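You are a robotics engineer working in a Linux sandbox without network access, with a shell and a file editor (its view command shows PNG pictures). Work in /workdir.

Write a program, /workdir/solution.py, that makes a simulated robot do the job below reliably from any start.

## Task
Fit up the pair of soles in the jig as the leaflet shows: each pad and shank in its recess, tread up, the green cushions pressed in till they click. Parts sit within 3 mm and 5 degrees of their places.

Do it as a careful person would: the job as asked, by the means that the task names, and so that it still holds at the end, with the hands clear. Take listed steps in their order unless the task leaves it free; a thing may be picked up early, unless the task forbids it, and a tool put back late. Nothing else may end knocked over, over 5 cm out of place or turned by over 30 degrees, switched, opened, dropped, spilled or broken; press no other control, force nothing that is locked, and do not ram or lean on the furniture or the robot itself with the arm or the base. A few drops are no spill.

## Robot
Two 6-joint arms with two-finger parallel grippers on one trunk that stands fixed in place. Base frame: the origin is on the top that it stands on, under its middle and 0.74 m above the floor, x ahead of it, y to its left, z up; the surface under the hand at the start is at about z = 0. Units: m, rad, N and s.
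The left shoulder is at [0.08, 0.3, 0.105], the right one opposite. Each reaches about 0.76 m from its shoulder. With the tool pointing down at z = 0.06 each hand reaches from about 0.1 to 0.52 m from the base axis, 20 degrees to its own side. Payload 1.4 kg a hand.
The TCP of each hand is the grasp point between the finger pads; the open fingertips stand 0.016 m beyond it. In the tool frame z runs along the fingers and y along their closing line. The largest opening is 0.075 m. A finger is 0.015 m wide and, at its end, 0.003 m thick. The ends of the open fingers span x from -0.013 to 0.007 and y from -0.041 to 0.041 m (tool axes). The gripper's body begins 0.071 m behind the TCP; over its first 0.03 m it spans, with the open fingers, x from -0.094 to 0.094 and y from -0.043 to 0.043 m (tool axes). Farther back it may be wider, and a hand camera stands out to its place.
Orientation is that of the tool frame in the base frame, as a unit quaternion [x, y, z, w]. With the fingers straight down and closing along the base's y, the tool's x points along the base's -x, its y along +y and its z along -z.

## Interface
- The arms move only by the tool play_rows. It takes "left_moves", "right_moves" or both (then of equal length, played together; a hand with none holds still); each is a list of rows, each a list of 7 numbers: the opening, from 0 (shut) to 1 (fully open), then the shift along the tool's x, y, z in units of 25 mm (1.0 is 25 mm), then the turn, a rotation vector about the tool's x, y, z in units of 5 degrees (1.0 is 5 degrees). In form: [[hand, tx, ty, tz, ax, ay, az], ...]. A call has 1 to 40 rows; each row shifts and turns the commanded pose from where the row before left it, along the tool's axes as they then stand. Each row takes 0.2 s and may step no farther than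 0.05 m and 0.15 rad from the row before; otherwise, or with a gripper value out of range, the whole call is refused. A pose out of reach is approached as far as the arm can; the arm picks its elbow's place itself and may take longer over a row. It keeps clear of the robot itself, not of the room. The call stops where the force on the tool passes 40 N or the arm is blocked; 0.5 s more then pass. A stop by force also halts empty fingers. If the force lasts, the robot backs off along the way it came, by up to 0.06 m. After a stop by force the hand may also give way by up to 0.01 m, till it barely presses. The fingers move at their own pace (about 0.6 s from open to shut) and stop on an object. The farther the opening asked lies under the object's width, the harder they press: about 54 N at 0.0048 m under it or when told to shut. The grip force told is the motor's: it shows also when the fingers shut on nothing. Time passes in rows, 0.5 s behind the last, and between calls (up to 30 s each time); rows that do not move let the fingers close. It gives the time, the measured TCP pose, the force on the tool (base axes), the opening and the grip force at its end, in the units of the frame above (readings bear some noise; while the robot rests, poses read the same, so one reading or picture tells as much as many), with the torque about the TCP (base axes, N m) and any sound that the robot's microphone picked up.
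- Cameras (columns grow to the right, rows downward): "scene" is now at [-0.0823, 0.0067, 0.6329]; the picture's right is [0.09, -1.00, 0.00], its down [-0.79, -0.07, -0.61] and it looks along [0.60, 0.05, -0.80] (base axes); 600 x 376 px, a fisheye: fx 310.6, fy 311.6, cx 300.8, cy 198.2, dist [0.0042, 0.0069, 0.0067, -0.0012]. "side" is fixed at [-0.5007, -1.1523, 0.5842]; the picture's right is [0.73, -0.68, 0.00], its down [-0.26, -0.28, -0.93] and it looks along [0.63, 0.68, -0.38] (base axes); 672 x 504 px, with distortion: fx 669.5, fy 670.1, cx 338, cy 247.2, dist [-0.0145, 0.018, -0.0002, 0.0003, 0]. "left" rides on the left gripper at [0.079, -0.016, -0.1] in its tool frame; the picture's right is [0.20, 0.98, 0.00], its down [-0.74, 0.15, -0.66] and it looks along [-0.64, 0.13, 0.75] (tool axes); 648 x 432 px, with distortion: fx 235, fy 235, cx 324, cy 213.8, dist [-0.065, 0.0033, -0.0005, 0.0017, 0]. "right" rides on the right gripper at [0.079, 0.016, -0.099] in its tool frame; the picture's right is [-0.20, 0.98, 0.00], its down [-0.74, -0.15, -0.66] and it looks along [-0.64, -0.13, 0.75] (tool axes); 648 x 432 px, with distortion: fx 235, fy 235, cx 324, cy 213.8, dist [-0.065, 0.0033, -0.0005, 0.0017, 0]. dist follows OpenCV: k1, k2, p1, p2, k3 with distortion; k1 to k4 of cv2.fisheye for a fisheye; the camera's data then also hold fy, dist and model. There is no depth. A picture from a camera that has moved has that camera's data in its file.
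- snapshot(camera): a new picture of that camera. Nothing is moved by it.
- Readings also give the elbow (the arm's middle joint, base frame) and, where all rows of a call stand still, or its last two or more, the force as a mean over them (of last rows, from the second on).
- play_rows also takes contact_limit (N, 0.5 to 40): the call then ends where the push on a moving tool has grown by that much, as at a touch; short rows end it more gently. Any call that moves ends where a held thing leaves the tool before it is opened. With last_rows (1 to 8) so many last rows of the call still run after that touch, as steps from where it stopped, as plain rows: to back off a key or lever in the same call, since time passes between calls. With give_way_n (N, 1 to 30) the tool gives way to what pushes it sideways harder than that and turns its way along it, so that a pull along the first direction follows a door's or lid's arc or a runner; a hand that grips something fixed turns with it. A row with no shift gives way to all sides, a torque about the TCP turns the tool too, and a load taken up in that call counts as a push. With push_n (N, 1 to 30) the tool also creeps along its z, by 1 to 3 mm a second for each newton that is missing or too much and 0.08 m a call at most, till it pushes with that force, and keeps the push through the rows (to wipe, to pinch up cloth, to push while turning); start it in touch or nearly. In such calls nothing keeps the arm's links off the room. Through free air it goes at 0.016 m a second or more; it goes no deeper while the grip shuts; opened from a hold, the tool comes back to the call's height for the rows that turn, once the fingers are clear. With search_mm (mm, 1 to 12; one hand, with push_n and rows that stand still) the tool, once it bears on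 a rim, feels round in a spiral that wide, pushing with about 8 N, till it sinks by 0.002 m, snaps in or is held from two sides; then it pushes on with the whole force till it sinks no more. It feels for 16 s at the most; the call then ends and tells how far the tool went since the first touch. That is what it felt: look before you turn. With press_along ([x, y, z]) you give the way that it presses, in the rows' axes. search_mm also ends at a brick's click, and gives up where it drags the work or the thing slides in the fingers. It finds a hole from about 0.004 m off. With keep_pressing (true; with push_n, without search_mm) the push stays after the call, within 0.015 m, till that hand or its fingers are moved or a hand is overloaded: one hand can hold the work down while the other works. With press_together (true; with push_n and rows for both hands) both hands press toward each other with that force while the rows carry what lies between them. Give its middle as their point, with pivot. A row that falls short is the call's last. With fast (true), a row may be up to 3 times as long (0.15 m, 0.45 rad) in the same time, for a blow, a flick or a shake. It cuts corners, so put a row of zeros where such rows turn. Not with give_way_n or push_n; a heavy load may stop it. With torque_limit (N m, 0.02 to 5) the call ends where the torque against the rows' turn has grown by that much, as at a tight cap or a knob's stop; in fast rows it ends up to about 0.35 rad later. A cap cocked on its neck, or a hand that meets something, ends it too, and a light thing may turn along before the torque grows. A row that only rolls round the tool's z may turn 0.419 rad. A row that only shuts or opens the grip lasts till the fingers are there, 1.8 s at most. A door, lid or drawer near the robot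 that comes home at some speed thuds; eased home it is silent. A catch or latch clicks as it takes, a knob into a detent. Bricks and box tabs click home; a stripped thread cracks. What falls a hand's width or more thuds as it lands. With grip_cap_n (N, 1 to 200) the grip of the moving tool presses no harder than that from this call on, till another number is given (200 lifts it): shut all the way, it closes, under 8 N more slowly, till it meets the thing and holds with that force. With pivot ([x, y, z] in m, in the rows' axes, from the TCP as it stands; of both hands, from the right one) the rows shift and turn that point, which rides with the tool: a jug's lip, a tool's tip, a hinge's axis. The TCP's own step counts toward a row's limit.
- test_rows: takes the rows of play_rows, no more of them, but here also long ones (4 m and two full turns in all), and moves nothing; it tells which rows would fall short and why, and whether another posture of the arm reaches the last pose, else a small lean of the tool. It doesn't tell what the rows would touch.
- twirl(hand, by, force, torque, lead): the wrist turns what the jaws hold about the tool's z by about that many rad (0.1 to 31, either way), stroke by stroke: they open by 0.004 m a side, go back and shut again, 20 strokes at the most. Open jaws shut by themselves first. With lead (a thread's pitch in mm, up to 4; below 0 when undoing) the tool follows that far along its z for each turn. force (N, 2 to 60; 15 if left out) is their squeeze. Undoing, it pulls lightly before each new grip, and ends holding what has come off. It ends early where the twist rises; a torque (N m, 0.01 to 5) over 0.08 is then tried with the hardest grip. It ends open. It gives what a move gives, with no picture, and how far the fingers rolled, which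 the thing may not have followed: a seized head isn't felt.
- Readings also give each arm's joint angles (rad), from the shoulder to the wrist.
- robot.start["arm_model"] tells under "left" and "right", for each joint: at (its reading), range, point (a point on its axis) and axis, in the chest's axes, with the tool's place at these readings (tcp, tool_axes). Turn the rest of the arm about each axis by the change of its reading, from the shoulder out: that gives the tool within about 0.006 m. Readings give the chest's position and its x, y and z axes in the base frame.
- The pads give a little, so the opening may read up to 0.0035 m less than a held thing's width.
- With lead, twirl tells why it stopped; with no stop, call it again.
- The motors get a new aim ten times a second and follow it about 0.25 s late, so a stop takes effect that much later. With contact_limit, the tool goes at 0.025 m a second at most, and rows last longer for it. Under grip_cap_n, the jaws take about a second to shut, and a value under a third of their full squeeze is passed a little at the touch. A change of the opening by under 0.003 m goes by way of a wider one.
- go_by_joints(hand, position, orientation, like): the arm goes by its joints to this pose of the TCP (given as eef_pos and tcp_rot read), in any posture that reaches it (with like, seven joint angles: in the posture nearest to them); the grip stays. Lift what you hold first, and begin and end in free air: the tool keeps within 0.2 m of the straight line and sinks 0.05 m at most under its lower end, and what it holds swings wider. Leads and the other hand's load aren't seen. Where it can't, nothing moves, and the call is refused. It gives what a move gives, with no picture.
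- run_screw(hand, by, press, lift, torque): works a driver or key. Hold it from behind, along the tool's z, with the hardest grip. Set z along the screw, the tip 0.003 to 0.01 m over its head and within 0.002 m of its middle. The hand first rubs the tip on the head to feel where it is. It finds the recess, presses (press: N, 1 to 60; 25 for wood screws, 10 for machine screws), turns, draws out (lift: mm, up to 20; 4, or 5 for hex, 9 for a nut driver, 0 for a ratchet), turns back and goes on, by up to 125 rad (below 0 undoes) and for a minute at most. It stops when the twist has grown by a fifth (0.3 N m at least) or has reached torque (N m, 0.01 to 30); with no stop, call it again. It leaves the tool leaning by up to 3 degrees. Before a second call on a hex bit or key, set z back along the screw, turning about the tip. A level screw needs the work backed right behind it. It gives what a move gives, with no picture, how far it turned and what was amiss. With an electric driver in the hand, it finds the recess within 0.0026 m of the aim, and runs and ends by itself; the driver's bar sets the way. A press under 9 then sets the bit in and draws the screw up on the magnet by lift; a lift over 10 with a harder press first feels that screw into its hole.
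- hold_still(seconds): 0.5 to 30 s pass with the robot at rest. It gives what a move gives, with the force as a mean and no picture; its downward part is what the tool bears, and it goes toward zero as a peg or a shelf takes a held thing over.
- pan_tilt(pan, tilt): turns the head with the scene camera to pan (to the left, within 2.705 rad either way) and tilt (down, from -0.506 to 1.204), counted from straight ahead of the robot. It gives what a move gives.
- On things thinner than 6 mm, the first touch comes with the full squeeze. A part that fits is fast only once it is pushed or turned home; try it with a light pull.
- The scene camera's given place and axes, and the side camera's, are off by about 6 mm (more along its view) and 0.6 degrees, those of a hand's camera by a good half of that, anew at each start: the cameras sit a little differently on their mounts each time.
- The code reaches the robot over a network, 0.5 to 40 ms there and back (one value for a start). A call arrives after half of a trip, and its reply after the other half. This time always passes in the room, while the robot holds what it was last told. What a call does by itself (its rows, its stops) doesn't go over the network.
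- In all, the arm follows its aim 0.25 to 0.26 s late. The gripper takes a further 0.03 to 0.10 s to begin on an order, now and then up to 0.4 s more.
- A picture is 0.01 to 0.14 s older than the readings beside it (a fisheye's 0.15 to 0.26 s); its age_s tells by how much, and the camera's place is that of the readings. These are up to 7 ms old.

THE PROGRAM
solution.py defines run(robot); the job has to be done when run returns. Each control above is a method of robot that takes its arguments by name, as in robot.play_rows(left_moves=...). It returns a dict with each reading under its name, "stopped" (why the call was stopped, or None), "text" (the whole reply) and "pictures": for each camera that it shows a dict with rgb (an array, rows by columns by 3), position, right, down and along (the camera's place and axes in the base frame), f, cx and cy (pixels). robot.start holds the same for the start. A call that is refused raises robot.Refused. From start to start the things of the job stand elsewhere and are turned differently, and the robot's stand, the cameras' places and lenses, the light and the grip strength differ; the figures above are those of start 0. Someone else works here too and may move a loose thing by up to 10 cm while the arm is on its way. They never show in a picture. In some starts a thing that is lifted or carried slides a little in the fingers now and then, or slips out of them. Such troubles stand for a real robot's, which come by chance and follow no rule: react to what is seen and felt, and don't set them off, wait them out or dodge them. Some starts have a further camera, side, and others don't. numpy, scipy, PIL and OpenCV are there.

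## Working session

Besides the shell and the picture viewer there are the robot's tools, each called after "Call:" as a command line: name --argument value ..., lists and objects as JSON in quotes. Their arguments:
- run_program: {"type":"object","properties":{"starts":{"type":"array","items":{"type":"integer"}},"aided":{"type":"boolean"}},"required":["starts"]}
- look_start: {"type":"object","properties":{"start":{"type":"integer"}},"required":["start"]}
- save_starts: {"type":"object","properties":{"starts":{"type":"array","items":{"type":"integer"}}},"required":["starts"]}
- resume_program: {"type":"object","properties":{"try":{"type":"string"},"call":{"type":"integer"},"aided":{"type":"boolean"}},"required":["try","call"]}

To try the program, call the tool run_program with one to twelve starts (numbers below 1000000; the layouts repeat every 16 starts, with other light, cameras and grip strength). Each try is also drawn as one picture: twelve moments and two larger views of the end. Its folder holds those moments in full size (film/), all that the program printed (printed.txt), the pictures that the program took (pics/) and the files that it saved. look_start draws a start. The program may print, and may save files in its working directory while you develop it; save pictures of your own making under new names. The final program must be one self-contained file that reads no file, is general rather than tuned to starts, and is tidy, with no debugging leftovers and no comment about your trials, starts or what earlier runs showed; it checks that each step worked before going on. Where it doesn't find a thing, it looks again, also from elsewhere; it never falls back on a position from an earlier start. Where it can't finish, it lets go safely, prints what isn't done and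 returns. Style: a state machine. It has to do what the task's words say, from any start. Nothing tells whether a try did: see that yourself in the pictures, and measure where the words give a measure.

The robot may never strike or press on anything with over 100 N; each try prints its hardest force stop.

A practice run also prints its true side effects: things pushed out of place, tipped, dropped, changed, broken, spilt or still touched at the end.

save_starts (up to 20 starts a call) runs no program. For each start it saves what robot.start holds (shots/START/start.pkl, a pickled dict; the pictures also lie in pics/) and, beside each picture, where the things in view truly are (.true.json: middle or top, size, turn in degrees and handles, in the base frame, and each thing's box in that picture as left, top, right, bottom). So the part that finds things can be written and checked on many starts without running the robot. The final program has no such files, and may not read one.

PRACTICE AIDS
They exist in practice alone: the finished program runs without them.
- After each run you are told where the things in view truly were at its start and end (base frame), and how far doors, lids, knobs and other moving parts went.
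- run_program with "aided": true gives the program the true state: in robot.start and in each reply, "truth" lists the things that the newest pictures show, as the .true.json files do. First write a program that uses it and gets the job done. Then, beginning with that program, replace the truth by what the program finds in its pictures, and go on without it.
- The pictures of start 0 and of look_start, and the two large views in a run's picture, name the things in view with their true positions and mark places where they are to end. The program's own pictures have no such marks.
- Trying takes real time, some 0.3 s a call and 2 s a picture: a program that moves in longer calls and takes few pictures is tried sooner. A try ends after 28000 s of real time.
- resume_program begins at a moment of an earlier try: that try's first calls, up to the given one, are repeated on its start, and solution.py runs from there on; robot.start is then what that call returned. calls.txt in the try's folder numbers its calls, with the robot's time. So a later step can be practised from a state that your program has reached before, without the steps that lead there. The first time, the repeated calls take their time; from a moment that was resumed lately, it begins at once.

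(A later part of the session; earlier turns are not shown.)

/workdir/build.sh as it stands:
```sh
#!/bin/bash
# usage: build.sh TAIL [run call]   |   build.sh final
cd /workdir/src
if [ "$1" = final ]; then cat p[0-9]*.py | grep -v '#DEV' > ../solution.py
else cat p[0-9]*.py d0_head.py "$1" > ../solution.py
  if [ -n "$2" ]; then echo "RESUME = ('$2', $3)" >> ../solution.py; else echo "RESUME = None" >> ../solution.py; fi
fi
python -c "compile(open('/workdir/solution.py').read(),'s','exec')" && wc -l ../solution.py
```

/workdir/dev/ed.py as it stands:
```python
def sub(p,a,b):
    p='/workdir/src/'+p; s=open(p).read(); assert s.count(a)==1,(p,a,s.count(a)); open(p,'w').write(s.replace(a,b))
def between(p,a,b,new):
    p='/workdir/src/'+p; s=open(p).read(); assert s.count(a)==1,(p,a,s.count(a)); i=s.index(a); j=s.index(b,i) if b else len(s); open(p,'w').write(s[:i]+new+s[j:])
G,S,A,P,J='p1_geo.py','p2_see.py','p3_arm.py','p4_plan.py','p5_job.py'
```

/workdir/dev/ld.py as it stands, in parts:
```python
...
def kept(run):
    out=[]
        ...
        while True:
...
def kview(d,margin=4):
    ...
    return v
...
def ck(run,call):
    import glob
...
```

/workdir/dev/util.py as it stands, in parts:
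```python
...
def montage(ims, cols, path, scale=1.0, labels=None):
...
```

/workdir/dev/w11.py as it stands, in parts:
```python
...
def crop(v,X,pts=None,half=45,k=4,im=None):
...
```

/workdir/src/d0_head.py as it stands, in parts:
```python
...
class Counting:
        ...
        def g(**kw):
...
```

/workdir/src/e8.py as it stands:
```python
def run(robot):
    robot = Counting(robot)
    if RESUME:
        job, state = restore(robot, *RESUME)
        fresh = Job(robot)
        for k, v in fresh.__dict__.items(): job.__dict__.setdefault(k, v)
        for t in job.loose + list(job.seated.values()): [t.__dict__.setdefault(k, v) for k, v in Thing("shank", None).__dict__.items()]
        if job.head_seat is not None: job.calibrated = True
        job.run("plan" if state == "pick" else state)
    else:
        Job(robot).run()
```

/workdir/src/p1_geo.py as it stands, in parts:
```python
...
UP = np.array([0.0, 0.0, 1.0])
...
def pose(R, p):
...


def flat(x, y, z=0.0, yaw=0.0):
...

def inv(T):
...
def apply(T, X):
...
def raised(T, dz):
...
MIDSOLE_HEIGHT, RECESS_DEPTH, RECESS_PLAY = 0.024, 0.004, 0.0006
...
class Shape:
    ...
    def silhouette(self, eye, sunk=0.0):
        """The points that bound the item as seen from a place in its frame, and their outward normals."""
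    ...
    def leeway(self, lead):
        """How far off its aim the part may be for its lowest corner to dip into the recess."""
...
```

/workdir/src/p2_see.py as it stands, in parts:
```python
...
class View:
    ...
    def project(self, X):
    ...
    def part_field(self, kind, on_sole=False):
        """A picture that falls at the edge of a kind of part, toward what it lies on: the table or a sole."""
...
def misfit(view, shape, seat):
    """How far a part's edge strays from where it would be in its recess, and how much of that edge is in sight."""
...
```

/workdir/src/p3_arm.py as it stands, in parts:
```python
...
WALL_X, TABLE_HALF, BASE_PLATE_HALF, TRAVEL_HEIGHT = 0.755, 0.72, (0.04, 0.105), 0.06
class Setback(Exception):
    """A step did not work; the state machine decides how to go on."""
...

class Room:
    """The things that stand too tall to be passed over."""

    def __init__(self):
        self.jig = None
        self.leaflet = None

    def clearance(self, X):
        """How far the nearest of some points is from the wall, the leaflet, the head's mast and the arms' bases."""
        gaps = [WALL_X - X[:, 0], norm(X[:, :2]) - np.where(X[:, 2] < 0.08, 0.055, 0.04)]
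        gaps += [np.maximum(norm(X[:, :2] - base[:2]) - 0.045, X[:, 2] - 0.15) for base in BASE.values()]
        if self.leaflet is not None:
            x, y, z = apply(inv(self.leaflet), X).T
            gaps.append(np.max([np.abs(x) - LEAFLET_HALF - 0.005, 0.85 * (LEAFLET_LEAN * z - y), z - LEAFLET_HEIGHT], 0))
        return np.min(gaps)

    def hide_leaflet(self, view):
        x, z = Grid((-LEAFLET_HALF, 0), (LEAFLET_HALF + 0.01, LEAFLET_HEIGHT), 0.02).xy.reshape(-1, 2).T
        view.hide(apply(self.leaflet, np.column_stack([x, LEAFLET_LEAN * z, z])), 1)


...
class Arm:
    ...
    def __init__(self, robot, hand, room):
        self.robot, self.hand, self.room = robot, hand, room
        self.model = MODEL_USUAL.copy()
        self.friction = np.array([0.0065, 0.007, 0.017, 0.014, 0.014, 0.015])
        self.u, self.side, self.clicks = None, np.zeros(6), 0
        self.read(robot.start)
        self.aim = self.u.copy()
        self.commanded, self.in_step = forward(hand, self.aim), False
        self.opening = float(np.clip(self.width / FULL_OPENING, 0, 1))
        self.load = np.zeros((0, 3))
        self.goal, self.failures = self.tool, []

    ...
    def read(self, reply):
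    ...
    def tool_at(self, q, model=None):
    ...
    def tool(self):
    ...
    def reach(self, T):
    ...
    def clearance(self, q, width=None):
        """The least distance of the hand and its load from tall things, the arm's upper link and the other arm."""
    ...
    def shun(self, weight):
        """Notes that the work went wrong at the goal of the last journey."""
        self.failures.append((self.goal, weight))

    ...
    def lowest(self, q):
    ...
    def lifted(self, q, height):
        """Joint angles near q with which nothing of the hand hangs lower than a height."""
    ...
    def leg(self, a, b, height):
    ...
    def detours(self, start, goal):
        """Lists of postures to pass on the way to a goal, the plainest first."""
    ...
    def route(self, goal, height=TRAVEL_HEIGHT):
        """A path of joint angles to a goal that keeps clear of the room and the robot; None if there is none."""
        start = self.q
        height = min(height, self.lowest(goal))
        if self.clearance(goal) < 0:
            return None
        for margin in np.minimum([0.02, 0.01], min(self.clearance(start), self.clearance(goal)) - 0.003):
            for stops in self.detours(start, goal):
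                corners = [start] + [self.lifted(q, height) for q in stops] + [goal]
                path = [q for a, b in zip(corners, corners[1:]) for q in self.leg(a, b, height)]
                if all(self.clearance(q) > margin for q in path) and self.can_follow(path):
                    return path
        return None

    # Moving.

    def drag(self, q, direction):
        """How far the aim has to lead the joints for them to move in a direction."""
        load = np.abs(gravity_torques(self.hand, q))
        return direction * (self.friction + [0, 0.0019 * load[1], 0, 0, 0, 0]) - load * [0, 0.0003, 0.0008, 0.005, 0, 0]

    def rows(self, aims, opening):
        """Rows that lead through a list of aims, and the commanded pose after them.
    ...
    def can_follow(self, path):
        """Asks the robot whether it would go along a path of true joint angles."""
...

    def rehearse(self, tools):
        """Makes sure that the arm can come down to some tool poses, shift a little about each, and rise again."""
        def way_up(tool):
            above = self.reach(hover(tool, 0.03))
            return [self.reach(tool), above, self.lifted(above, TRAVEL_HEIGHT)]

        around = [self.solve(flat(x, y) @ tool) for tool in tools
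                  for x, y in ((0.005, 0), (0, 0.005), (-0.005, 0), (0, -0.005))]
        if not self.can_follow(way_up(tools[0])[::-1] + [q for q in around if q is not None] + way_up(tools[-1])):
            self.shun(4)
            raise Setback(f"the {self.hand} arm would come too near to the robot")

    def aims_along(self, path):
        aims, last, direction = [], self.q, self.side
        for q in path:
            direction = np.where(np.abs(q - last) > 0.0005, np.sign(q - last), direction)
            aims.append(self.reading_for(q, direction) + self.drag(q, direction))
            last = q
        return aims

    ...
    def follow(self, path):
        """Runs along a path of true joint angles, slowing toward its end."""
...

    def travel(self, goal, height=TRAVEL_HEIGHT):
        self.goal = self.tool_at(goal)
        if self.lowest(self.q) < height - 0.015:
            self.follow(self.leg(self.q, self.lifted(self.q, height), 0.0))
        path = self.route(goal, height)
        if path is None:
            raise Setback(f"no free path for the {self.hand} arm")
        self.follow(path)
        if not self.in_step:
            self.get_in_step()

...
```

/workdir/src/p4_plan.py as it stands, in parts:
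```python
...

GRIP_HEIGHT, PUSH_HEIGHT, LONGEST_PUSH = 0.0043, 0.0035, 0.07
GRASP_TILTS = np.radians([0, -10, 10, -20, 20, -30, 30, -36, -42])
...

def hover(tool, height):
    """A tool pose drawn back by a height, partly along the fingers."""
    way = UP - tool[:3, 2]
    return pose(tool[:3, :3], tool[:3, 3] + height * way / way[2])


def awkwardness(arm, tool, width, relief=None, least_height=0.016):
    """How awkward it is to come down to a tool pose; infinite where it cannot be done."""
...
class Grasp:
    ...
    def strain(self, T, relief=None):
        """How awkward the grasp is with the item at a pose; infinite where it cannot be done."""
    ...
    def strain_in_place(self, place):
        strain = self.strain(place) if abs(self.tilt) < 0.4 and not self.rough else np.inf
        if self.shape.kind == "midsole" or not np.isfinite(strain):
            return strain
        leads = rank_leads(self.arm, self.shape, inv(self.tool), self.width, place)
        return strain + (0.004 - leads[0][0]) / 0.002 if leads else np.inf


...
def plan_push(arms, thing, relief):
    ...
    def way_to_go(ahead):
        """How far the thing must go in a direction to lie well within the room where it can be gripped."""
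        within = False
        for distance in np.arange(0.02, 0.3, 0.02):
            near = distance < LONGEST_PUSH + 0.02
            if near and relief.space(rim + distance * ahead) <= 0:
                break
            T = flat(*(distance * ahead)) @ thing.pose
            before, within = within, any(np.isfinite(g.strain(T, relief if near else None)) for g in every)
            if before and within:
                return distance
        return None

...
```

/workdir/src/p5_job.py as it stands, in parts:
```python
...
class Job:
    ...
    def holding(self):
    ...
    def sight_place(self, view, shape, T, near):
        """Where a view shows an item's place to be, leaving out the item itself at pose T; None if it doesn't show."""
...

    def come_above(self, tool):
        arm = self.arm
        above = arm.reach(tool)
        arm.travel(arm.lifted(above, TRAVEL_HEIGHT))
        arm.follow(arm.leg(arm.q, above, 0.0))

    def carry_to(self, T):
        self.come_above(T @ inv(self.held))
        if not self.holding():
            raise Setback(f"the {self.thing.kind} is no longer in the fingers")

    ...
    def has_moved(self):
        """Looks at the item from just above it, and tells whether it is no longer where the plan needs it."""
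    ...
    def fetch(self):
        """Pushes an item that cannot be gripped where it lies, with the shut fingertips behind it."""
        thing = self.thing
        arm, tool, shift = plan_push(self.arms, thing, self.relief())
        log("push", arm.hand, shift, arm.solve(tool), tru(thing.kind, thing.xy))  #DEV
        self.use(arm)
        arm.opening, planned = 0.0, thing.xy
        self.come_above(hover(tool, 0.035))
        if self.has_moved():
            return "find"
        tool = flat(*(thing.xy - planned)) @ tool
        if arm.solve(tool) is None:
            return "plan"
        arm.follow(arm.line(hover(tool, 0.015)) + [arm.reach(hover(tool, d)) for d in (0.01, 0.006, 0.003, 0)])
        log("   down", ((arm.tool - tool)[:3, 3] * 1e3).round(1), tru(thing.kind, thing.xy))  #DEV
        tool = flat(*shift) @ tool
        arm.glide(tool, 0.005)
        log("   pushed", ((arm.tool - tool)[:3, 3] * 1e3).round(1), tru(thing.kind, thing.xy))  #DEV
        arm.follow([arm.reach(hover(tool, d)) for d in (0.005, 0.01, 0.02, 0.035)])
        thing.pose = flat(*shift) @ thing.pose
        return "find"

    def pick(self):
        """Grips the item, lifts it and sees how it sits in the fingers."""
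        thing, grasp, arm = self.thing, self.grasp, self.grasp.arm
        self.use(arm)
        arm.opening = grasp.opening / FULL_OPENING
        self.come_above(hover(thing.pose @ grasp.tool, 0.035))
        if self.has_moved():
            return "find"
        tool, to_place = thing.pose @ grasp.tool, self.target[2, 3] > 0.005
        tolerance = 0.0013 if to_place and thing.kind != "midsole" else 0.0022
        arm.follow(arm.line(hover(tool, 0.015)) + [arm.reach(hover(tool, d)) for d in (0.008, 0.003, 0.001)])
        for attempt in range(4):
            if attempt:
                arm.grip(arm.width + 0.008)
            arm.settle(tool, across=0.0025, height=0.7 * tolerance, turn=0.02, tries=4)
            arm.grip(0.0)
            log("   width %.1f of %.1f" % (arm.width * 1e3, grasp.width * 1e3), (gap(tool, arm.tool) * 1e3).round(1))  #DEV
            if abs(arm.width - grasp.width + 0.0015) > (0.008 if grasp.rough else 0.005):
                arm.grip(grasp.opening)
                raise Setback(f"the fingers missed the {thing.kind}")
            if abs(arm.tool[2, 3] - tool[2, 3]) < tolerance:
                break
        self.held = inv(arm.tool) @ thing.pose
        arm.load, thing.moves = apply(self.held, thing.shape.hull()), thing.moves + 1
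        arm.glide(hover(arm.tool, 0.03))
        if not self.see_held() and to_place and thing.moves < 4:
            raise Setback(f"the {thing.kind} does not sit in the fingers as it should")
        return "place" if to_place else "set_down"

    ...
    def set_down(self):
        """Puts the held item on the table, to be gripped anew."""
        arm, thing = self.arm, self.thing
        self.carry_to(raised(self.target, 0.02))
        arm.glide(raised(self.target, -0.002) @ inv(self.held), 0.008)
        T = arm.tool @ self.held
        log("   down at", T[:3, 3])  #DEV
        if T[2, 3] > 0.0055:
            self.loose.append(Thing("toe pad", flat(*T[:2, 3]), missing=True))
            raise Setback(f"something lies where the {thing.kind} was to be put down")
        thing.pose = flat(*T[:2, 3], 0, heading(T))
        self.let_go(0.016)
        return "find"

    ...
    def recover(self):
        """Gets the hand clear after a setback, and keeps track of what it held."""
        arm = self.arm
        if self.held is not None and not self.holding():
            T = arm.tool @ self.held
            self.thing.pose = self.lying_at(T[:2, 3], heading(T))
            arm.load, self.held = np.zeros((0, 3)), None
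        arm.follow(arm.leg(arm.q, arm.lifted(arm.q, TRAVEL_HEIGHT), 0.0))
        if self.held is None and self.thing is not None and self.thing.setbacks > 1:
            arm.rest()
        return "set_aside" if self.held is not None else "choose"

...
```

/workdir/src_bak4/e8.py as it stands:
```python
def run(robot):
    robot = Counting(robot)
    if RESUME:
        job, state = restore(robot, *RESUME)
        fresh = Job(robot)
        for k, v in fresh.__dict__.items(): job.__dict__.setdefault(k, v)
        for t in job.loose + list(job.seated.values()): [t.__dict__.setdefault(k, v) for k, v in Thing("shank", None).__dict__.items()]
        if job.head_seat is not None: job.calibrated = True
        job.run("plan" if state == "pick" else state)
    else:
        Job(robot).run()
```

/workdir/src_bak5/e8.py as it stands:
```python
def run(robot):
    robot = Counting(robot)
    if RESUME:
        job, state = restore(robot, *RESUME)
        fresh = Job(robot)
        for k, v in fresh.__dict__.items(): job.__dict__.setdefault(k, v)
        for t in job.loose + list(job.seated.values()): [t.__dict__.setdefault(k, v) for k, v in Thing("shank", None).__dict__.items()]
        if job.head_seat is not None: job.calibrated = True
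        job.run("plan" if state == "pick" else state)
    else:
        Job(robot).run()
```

```bash
cd /workdir/dev; cat > /tmp/ed2.py <<'E'
from ed import *
sub(P,'''def hover(tool, height):
    """A tool pose drawn back by a height, partly along the fingers."""
    way = UP - tool[:3, 2]
    return pose(tool[:3, :3], tool[:3, 3] + height * way / way[2])


''','')
sub(A,'''class Room:''','''def hover(tool, height):
    """A tool pose drawn back by a height, partly along the fingers."""
    way = UP - tool[:3, 2]
    return pose(tool[:3, :3], tool[:3, 3] + height * way / way[2])


class Room:''')
sub(P,'''        strain = self.strain(place) if abs(self.tilt) < 0.4 and not self.rough else np.inf
''','''        strain = self.strain(place) + (abs(self.tilt) > 0.4) if abs(self.tilt) < 0.55 and not self.rough else np.inf
''')
sub(P,"any(np.isfinite(g.strain(T, relief if near else None)) for g in every)","any(g.strain(T, relief if near else None) < EASY for g in every)")
sub(P,"GRIP_HEIGHT, PUSH_HEIGHT, LONGEST_PUSH = 0.0043, 0.0035, 0.07","GRIP_HEIGHT, PUSH_HEIGHT, LONGEST_PUSH, EASY = 0.0043, 0.0035, 0.07, 1.8")
between(A,'''        if self.clearance(goal) < 0:''','''    # Moving.''','''
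        def clear_paths():
            for margin in np.minimum([0.02, 0.01], min(self.clearance(start), self.clearance(goal)) - 0.003):
                for stops in self.detours(start, goal):
                    corners = [start] + [self.lifted(q, height) for q in stops] + [goal]
                    path = [q for a, b in zip(corners, corners[1:]) for q in self.leg(a, b, height)]
                    if all(self.clearance(q) > margin for q in path):
                        yield path

        return next(filter(self.can_follow, itertools.islice(clear_paths(), 8)), None)

''')
between(A,'''    def rehearse(self''','''    def aims_along''','''    def rehearse(self, first, last):
        """Makes sure that the arm can come down to a tool pose, go on to another and rise again, with some leeway."""
        shifts = [flat(x, y) for x, y in ((0, 0), (0.005, 0), (0, 0.005), (-0.005, 0), (0, -0.005), (0, 0))]
        poses = [hover(first, 0.03)] + [shift @ tool for tool in (first, last) for shift in shifts] + [hover(last, 0.03)]
        path = [q for q in map(self.solve, poses) if q is not None]
        if not path or not self.can_follow(path + [self.lifted(path[-1], TRAVEL_HEIGHT)]):
            self.shun(4)
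            raise Setback(f"the {self.hand} arm would come too near to the robot")

''')
sub(A,"self.goal, self.failures = self.tool, []","self.goal, self.failures = self.q, []")
sub(A,"self.failures.append((self.goal, weight))","self.failures.append((self.tool_at(self.goal), weight))")
between(A,'''    def travel(self, goal''','''        path = self.route(goal, height)''','''    def rise(self, height=TRAVEL_HEIGHT):
        """Lifts the hand; where the robot's body is in the way, it goes back to where its last journey ended."""
        path = self.leg(self.q, self.lifted(self.q, height), 0.0)
        self.follow(path if self.can_follow(path) else self.leg(self.q, self.goal, 0.0))

    def travel(self, goal, height=TRAVEL_HEIGHT):
        if self.lowest(self.q) < height - 0.015:
            self.rise(height)
        self.goal = goal
''')
between(J,'''    def come_above(self''','''        if not self.holding():
            raise Setback(f"the {self.thing.kind} is no longer''','''    def come_above(self, tool, height, onward=None):
        """Brings the tool to hover over a pose where it is to work, and from which it may have to go onward."""
        arm = self.arm
        above = arm.reach(hover(tool, height))
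        arm.travel(arm.lifted(above, TRAVEL_HEIGHT))
        arm.rehearse(tool, tool if onward is None else onward)
        arm.follow(arm.leg(arm.q, above, 0.0))

    def carry_to_target(self):
        self.come_above(raised(self.target, 0.02) @ inv(self.held), 0.0, self.target @ inv(self.held))
''')
s=open('/workdir/src/'+J).read()
s=s.replace("self.carry_to(raised(self.target, 0.02))","self.carry_to_target()")
open('/workdir/src/'+J,'w').write(s)
sub(J,'''        self.come_above(hover(tool, 0.035))
        if self.has_moved():''','''        self.come_above(tool, 0.035, flat(*shift) @ tool)
        if self.has_moved():''')
sub(J,"self.come_above(hover(thing.pose @ grasp.tool, 0.035))","self.come_above(thing.pose @ grasp.tool, 0.035)")
sub(J,"self.come_above(hover(tool, 0.035))","self.come_above(tool, 0.035)")
sub(J,"arm.follow(arm.leg(arm.q, arm.lifted(arm.q, TRAVEL_HEIGHT), 0.0))","arm.rise()")
E
PYTHONPATH=. python /tmp/ed2.py; cd ..; ./build.sh e8.py; cd dev; (time python t_plan.py 0 1 2 3 4 5 6 7 > /tmp/p0.txt) 2>&1 | grep real & python t_plan.py 8 9 10 11 12 13 14 15 > /tmp/p1.txt; wait; cat /tmp/p0.txt /tmp/p1.txt
```

```text
2138 ../solution.py
Still running in the background as job /tmp/bash_jobs.1000/024c8bcd6c12 (pid 7783).
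```

```bash
cat /tmp/p0.txt /tmp/p1.txt
```

```text
0 jig [ 0.37  -0.154] -90.0
    mid v18 r0 0s | mid v24 l-20 1s | sha v20 l-10 r0 m2.6/4 5s | sha v18 r0 m2.4/6 1s | cus v17 l-10 m2.5/4 6s | cus v19 r0 m1.9/7 6s | toe v17 r-10 r20 m4.4/3 6s | toe v18 r-36R r0 m1.4/2 6s | inn v11 r-30 r0 m4.7/3 9s | inn v30 r0 m4.6/3 3s | out v21 l20 r0 m4.0/4 9s | out v20 r0 m3.9/3 2s | hee v16 r0 m4.0/4 2s | hee v22 l-10 m4.2/3 2s
1 jig [0.37  0.032] -90.0
    mid v21 r0 0s | mid v20 l0 0s | sha v18 l0 m2.5/4 1s | sha v20 r0 r0 m2.4/4 6s | cus v15 l-10 m2.5/7 7s | cus v22 r0 m2.0/5 8s | toe v23 r-20 m1.8/1 1s | toe v22 l0 l-10 m1.6/1 5s | inn v19 r0 r-10 m4.9/3 6s | inn[0.15 0.26] v14 DRAG(l 0.08 t0.45) l0 l-10 m4.8/3 38s | out v17 l-20 m3.3/3 2s | out v20 r0 l0 m4.0/3 11s | hee v20 r0 m3.9/4 2s | hee v23 l0 m3.8/5 2s
2 jig [ 0.37  -0.076] -90.0
    mid v19 r0 r0 8s | mid v24 l0 0s | sha v16 r-36 r0 m2.6/4 5s | sha v20 r0 r0 m2.4/5 5s | cus v27 l0 m2.0/4 8s | cus v18 r0 m2.0/7 6s | toe v21 r0 r-10 m1.6/1 5s | toe v20 l-30 m2.3/2 1s | inn v14 r-20 m5.1/5 1s | inn v24 l-20 m5.0/3 2s | out v15 l-30 r0 m4.0/3 12s | out v20 r0 m3.9/2 2s | hee[ 0.64 -0.41] v11 DRAG(r 0.08 t0.70) r-30R r0 m3.9/5 10s | hee[0.1  0.02] v21 DRAG(l 0.05 t0.45) l0 r0 m3.8/4 68s
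3 jig [0.37  0.128] -90.0
    mid v21 l0 0s | mid v15 l0 0s | sha v18 l0 l0 m2.6/6 5s | sha v28 r-10 m2.6/2 2s | cus v19 l0 m2.0/7 5s | cus v23 r-20 m2.4/5 7s | toe v20 r-10 l10 m1.3/2 5s | toe v18 l0 l0 m1.4/2 5s | inn v25 r0 l0 m4.7/3 8s | inn v18 l0 m4.6/3 2s | out v7 l-42R l0 m4.0/3 6s | out v27 l-20 m4.1/4 3s | hee v22 r0 l0 m4.0/5 5s | hee v20 l0 m3.8/5 2s
4 jig [ 0.37  -0.286] -90.0
    mid v8 r0 0s | mid v22 r0 1s | sha v15 l-30R r0 m2.6/6 4s | sha v15 r-30R r0 m2.4/6 5s | cus v21 r0 m2.0/7 5s | cus v19 r0 m1.9/7 4s | toe v15 r-30 r0 m1.4/1 4s | toe v27 r-20 m1.4/2 1s | inn[ 0.65 -0.66] v5 DRAG(r 0.08 t0.93) r-42 r0 m4.7/4 17s | inn v25 l0 r0 m4.6/4 9s | out v24 l0 r0 m4.0/4 10s | out v18 r0 m4.0/4 3s | hee v15 r-20 m4.4/2 2s | hee v28 l-10 r0 m3.8/5 7s
5 jig [ 0.37 -0.07] -90.0
    mid v19 r0 0s | mid v24 l0 0s | sha v25 l0 r0 m2.6/4 6s | sha v18 r0 r0 m2.4/5 6s | cus v20 l0 m2.0/4 8s | cus v23 r0 m2.0/7 6s | toe v19 r0 r-10 m1.6/1 5s | toe v21 l0 r20 m1.2/2 5s | inn v15 r-10 r0 m4.7/3 5s | inn v27 l-20 m5.0/3 2s | out v26 l0 r0 m4.0/3 10s | out v21 r-10 m3.4/3 2s | hee v17 r0 r0 m3.9/5 7s | hee v18 l0 m3.8/4 2s
8 jig [0.37  0.032] -90.0
    mid v20 r0 l0 7s | mid v19 l0 0s | sha v21 l0 l0 m2.5/4 6s | sha v15 r-30 r0 m2.4/4 6s | cus v15 l-20 m2.4/7 6s | cus v14 r-20 m2.5/7 8s | toe v24 r-20 m1.8/1 1s | toe[0.13 0.22] v14 DRAG(l 0.08 t0.45) l10 l-10 m1.6/1 41s | inn v23 r-10 m4.9/3 2s | inn v19 l-10 m4.8/3 2s | out v21 l-20 m3.3/3 3s | out v17 r0 l0 m4.0/3 11s | hee v22 r0 m3.9/4 2s | hee v14 l-20 m4.4/4 1s
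9 jig [ 0.37 -0.28] -90.0
    mid v16 r0 0s | mid v23 r0 0s | sha v29 r0 m2.6/6 2s | sha v16 r-10 r0 m2.4/6 4s | cus v29 l0 r0 m2.0/7 12s | cus v18 r0 m2.0/7 4s | toe[ 0.55 -0.74] v6 DRAG(r 0.08 t0.70) r-42 r0 m1.7/1 11s | toe v24 l10 r0 m1.7/1 5s | inn v19 r0 m4.1/4 3s | inn v17 l-30 r0 m4.6/4 9s | out v25 l0 r0 m4.0/4 9s | out v20 r0 m4.0/4 3s | hee v15 r20R r0 m4.0/5 6s | hee v17 r-20 r0 m3.8/5 7s
10 jig [ 0.37  -0.058] -90.0
    mid v21 r0 r0 7s | mid v24 l0 0s | sha v25 l0 m2.5/3 2s | sha v19 r0 r0 m2.4/5 6s | cus v18 l0 m1.9/5 7s | cus v15 r0R r0 m1.9/7 12s | toe v20 r-10 m1.6/1 0s | toe v15 l-42 l-20 m0.6/1 2s | inn v17 r-10 m3.9/3 1s | inn v25 l-20 m5.0/3 2s | out v22 r-20 m4.1/4 1s | out v16 r10 m3.8/3 2s | hee v20 r0 m3.9/5 1s | hee v16 l-10 l0 m3.8/4 4s
11 jig [0.37  0.032] -90.0
    mid v22 r0 0s | mid v19 l0 0s | sha v22 l0 m2.5/4 1s | sha v14 r20R r0 m2.4/4 4s | cus v19 l0 m2.0/6 6s | cus v11 r-36R r0 m2.0/5 16s | toe v21 r-20 m1.8/1 1s | toe v18 l-10 l-10 m1.6/1 4s | inn v24 r-10 m3.9/3 2s | inn v21 l0R l-10 m4.8/3 6s | out v12 l30 r-10 m4.3/3 16s | out v21 r0 l0 m4.0/3 11s | hee v21 r0 m3.9/4 2s | hee v19 l0 l0 m3.8/5 7s
12 jig [ 0.37  -0.268] -90.0
    mid v16 r0 0s | mid v24 r0 0s | sha v29 l0 r0 m2.6/6 7s | sha[ 0.64 -0.71] v5 DRAG(r 0.07 t0.93) DRAG(r 0.08 t0.70) r-30R r0 m2.4/6 12s | cus v26 l0 r0 m2.0/7 12s | cus v12 r-30 r0 m1.9/7 10s | toe v17 r0 m1.4/1 1s | toe v28 r0 m1.7/1 2s | inn v18 r0 m4.7/4 2s | inn v30 r10 m5.0/4 4s | out v21 l-20 r0 m4.0/4 9s | out v19 r0 m3.9/4 3s | hee[ 0.45 -0.79] v10 DRAG(r 0.08 t0.70) r-36R r0 m3.9/5 11s | hee v32 l0 r0 m3.8/5 7s
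13 jig [ 0.37  -0.076] -90.0
    mid v18 r0 0s | mid v24 l0 0s | sha v11 l-42R l-10 m2.7/3 4s | sha v19 r0 m2.4/5 1s | cus v20 l0 m2.0/4 7s | cus v18 r0 m2.0/7 6s | toe v21 r0 r-10 m1.6/1 5s | toe v22 l-30 m2.3/2 1s | inn v13 r-30 r0 m4.7/3 7s | inn v18 l0R r0 m4.6/3 8s | out v24 l0 r0 m4.0/3 11s | out v18 r0 m3.9/2 2s | hee v21 r0 r0 m3.9/5 8s | hee v23 l0 m3.8/4 2s
14 jig [ 0.37 -0.16] -90.0
    mid v16 r0 0s | mid v23 r0 1s | sha v26 l0 r0 m2.6/4 5s | sha v19 r0 m2.4/6 1s | cus v30 l-10 m2.5/4 6s | cus v18 r0 m1.9/7 4s | toe v14 r-30 r20 m4.4/3 6s | toe v22 l0 r-10 m1.5/1 5s | inn v15 r-30 r0 m4.7/3 7s | inn v27 r0 m3.8/3 3s | out v13 l-36 r0 m4.0/4 9s | out v18 r0 m3.9/3 3s | hee v15 r10 m4.0/4 2s | hee v21 l-10 m4.2/3 2s
```

```bash
cd /workdir; sed -n 215,275p runs/024_start42/log.txt | grep -v settle | cut -c1-200; cat dev/w11.py; cat /tmp/p0.txt /tmp/p1.txt | grep -A1 -E "^(6|7|15) "
```

```text
[ 304.1]    place 0.95 0.53 [-0.8  0.6 -0.5  0.4  0.1 -5.1]
[ 317.4]    pic 50 place
[ 317.4]    place 0.91 0.49 [-0.   1.3 -0.8 -1.1  0.4 -3.7]
[ 317.4] TRIAL right shank 135 [-0.1  0.1  0.2  0.3  3.5  6.6] ([0.358, -0.007, 0.035], -90.0, 0, [0.03, 0.04])
[ 320.0] CK 156 check right shank
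[ 320.0]    pic 51 check
[ 320.0]    place 0.96 0.61 [-0.9  2.1 -0.5  0.7 -0.2 -8.2]
[ 320.0]    sits right shank 4.2 1.0 ([0.358, -0.007, 0.035], -90.0, 0, [0.03, 0.04])
[ 323.0]    pic 52 check
[ 323.0]    place 0.93 0.85 [-1.1  1.4 -0.5  0.5  0.1 -6. ]
[ 323.0]    sits right shank 4.9 1.0 ([0.358, -0.007, 0.035], -90.0, 0, [0.03, 0.04])
[ 325.5]    pic 53 check
[ 325.5]    place 0.97 0.88 [-0.8  1.3 -0.   1.7 -0.3 -6.7]
[ 325.5]    sits right shank 4.8 1.0 ([0.358, -0.007, 0.035], -90.0, 0, [0.03, 0.04])
[ 325.5] CK 161 choose right shank
[ 325.5] CK 161 find right shank
[ 327.9]    pic 54 find
[ 327.9]    match right shank 0.68 1.0 [ 0.3592 -0.009   0.032 ] -90.7 [ -0.4   1.1   0.    0.   -0.  -15.4]
[ 327.9] CK 163 plan right shank
[ 327.9] plan right shank ('left', np.float64(-10.0), False, array([0.38, 0.1 ]))
[ 327.9] CK 163 pick right shank
[ 332.4]    pic 55 pick
[ 332.4]    match right shank 0.56 1.0 [ 0.3575 -0.0088  0.032 ] -90.7 [-0.1 -1.7  0.  -0.   0.  -0.5]
[ 335.1]    width 23.0 of 25.3 [ 1.6 -0.2  0.2  5.1 11.8 11.9]
[ 336.6]    pic 56 pick
[ 336.6]    held 0.46 0.5 15 [   2.5    5.9    0.     0.    -0.  -116.7] ([0.357, -0.009, 0.069], -90.0, 9, [0.06, 0.078]) 0.0632196759333056
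[ 336.6] CK 170 set_down right shank
[ 341.7]    down at [0.3785 0.1023 0.0027]
[ 344.1] CK 175 find right shank
[ 348.2]    pic 57 find
[ 348.2]    match right shank 0.97 1.0 [0.3772 0.1048 0.    ] -113.0 [ -1.5  -2.4   0.    0.    0.  123.9]
[ 348.2] CK 178 plan right shank
[ 348.2] plan right shank ('left', np.float64(-10.0), True, array([ 0.3581, -0.0094]))
[ 348.2] CK 178 pick right shank
[ 352.1]    pic 58 pick
[ 352.1]    match right shank 0.94 1.0 [0.3775 0.105  0.    ] -112.8 [-0.4  0.3 -0.   0.   0.   3.2]
[ 354.6]    width 25.2 of 25.3 [-0.4  0.7  0.7 -2.9  2.3  8.5]
[ 356.1]    pic 59 pick
[ 356.1]    held 0.87 0.6 1 [-0.5  0.1  0.   0.   0.   1.2] ([0.376, 0.108, 0.036], -113.0, 1, [0.031, 0.041]) 0.030672295975965137
[ 356.1] CK 185 place right shank
[ 361.1]    pic 60 place
[ 361.1]    place 0.95 0.53 [-0.5  1.5 -0.5  0.   0.  -4.4]
[ 374.4]    pic 61 place
[ 374.4]    place 0.9 0.48 [-0.5  0.4 -0.8 -0.5  0.4 -4.3]
[ 374.4] TRIAL right shank 135 [-0.1 -0.4  0.6 -5.7  1.3 10.8] ([0.358, -0.007, 0.035], -90.0, 1, [0.03, 0.041])
[ 377.2] CK 196 check right shank
[ 377.2]    pic 62 check
[ 377.2]    place 0.96 0.61 [ -0.4   1.8  -0.7   0.4  -0.1 -10.1]
[ 377.2]    sits right shank 4.9 1.0 ([0.358, -0.008, 0.035], -90.0, 0, [0.03, 0.04])
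[ 380.2]    pic 63 check
[ 380.2]    place 0.93 0.86 [-1.1  1.6 -0.5  0.6  0.3 -8.4]
[ 380.2]    sits right shank 4.3 1.0 ([0.358, -0.008, 0.035], -90.0, 0, [0.03, 0.04])
[ 382.5]    pic 64 check
[ 382.5]    place 0.97 0.88 [-0.8  1.4 -0.3  1.4 -0.2 -9.4]
[ 382.5]    sits right shank 4.4 1.0 ([0.358, -0.008, 0.035], -90.0, 0, [0.03, 0.04])
[ 382.5] CK 201 choose right shank
[ 382.5] CK 201 find right shank
[ 384.9]    pic 65 find
[ 384.9]    match right shank 0.62 1.0 [ 0.3592 -0.0093  0.032 ] -91.4 [ -0.1   1.    0.    0.   -0.  -27.5]
from ld import *
def crop(v,X,pts=None,half=45,k=4,im=None):
    c=v.project(X).mean(0).astype(int); im=np.array(v.lens['rgb']) if im is None else im
    if im.ndim==2: im=cv2.cvtColor(np.uint8(np.clip(im*127+128,0,255)),cv2.COLOR_GRAY2RGB)
    big=cv2.resize(im,None,fx=k,fy=k,interpolation=cv2.INTER_CUBIC)
    if pts is not None: big=draw(v,pts,im=big,k=k)
    return big[max(0,(c[1]-36)*k):(c[1]+36)*k,max(0,(c[0]-half)*k):(c[0]+half)*k]
if __name__=='__main__':
  K=kept(sys.argv[1]); kind=sys.argv[2]; xy=np.array([float(sys.argv[3]),float(sys.argv[4])])
  ims=[]
  for i in map(int,sys.argv[5:]):
    v=kview(K[i]); sh,fit=identify_part(v,kind,xy); print(sh.name,fit.support,fit.pose[:3,3],np.degrees(heading(fit.pose)),[ (t['name'],t['centre'],t['yaw'],t['tilt']) for t in K[i]['truth'] if norm(np.array(t['centre'][:2])-xy)<0.03])
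    X=apply(fit.pose,sh.silhouette(apply(inv(fit.pose),v.place[:3,3]))[0])
    ims+=[crop(v,X),crop(v,X,X),crop(v,X,X,im=v.part_field(sh.kind))]
  montage(ims,3,'/workdir/v/a.png',1)
```

```bash
cd /workdir/dev; cat > w15.py <<'E'
from w11 import *
run=sys.argv[1]; K=kept(run); job,_=ck(run,int(sys.argv[2])); thing=job.thing; ims=[]
for i in map(int,sys.argv[3:]):
    v=kview(K[i]); hid=v.hidden.copy(); place=job.sight_place(v,thing.shape,thing.pose,thing.pose); v.hidden=hid
    print(misfit(v,thing.shape,place))
    M=inv(v.place)@place; X=apply(place,thing.shape.silhouette(inv(M)[:3,3],RECESS_DEPTH)[0])
    f=v.part_field(thing.kind,True); c=v.project(X).mean(0).astype(int); f=f-np.median(f[c[1]-30:c[1]+30,c[0]-30:c[0]+30])
    ims+=[crop(v,X,k=5),crop(v,X,X,k=5),crop(v,X,X,k=5,im=f/3)]
montage(ims,3,'/workdir/v/a.png',1)
E
python w15.py 024_start42 156 51 52 53
```

```text
   place 0.96 0.61 [-0.9  2.1 -0.5  0.7 -0.2 -8.2]
(np.float64(0.004159706315188035), np.float64(1.0))
   place 0.93 0.85 [-1.1  1.4 -0.5  0.5  0.1 -6. ]
(np.float64(0.004869924427505102), np.float64(1.0))
   place 0.97 0.88 [-0.8  1.3 -0.   1.7 -0.3 -6.7]
(np.float64(0.004768749726657506), np.float64(1.0))
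```

View /workdir/v/a.png

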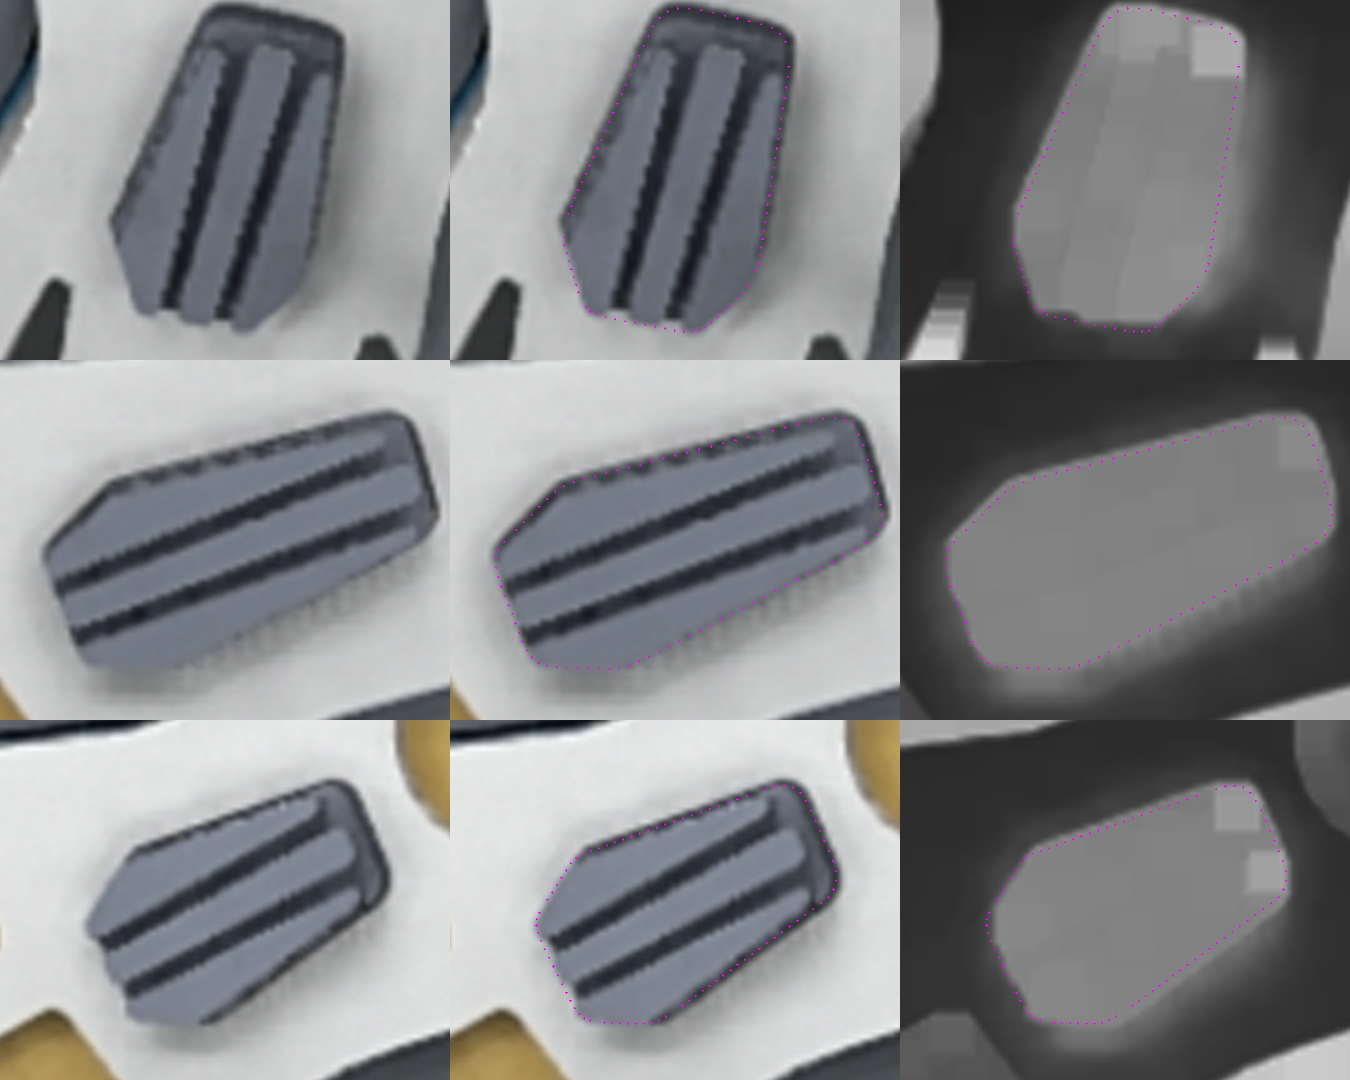

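```bash
cd /workdir/dev; cat /tmp/p0.txt /tmp/p1.txt | grep -A1 -E "^(6|7|15) "; grep -l seatcases *.py; cat $(grep -l seatcases *.py | tail -1); ls ../runs
```

```text
6 jig [ 0.37  -0.268] -90.0
    mid v9 r10 0s | mid v24 r0 r0 11s | sha v24 l-10 r0 m2.6/6 6s | sha v19 r0 m2.4/6 1s | cus v18 l-30 r0 m2.0/7 13s | cus v14 r-20 r0 m1.9/7 11s | toe v18 r0 m1.7/1 1s | toe v30 r0 m1.7/1 2s | inn v20 r0 m4.7/4 3s | inn v29 r0 m3.8/4 4s | out v27 l0 r0 m4.0/4 9s | out v18 r0 m3.9/4 4s | hee[ 0.63 -0.67] v6 DRAG(r 0.08 t0.87) DRAG(r 0.08 t0.70) r20R r0 m4.0/5 21s | hee v33 r-10 m4.2/4 2s
w10.py
from w4 import *
import os,pickle
cases=[]
for run in ('019','020'):
    K=kept(run+'_start5')
    L=open(f'../runs/{run}_start5/log.txt').read().split('\n'); cur=None; 
    for n,l in enumerate(L):
        w=l[9:].split()
        if w[:1]==['CK'] and w[2]=='place': cur=ck(run,int(w[1]))[0]
        if w[:1]==['pic'] and (w[2]=='views' or 'AFTER' in L[n+1]):
            if 'AFTER' in L[n+1]: tr=L[n+1][15:]
            job=cur; shape=job.thing.shape; v2=kview(K[int(w[1])])
            v2.hide(apply(job.target,shape.hull()),6); base=job.fit_base(v2,shape,job.target@inv(shape.seat))
            cases.append((run,int(w[1]),shape.kind,shape.mirror,base.pose@shape.seat,K[int(w[1])],tr))
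pickle.dump(cases,open('seatcases.pkl','wb'))
ims=[]
for run,k,kind,m,seat,d,tr in cases:
    shape=SHAPES[kind,m]; v=kview(d)
    mm,cov=misfit(v,shape,seat); print(run,k,kind,round(mm*1e3,1),round(cov.mean(),2),tr)
    if COLOUR[kind] in DARK:
        X=apply(seat,shape.silhouette(apply(inv(seat),v.place[:3,3]),RECESS_DEPTH)[0]); c=np.int32(v.project(X).mean(0))
        f=np.uint8(np.dstack([(v.part_field(kind,True)+1)*127]*3))
        for im in (np.array(v.lens['rgb']),f):
            im=cv2.resize(im,None,fx=3,fy=3,interpolation=cv2.INTER_CUBIC); draw(v,X,im=im,k=3)
            ims.append(im[max(0,c[1]*3-130):c[1]*3+130,max(0,c[0]*3-130):c[0]*3+130])
montage(ims[:24],6,'/workdir/v/a.png',0.9)
002_start0
003_start0
004_start0
005_start1
005_start12
005_start4
005_start6
006_start1
006_start13
006_start5
007_start1
008_start1
009_start1
010_start1
011_start1
012_start5
013_start5
014_start5
015_start5
016_start5
017_start5
018_start5
019_start5
020_start5
021_start5
022_start0
022_start12
022_start2
022_start3
023_start20
023_start22
023_start24
023_start28
024_start36
024_start37
024_start39
024_start40
024_start41
024_start42
025_start0
026_start0
027_start0
```

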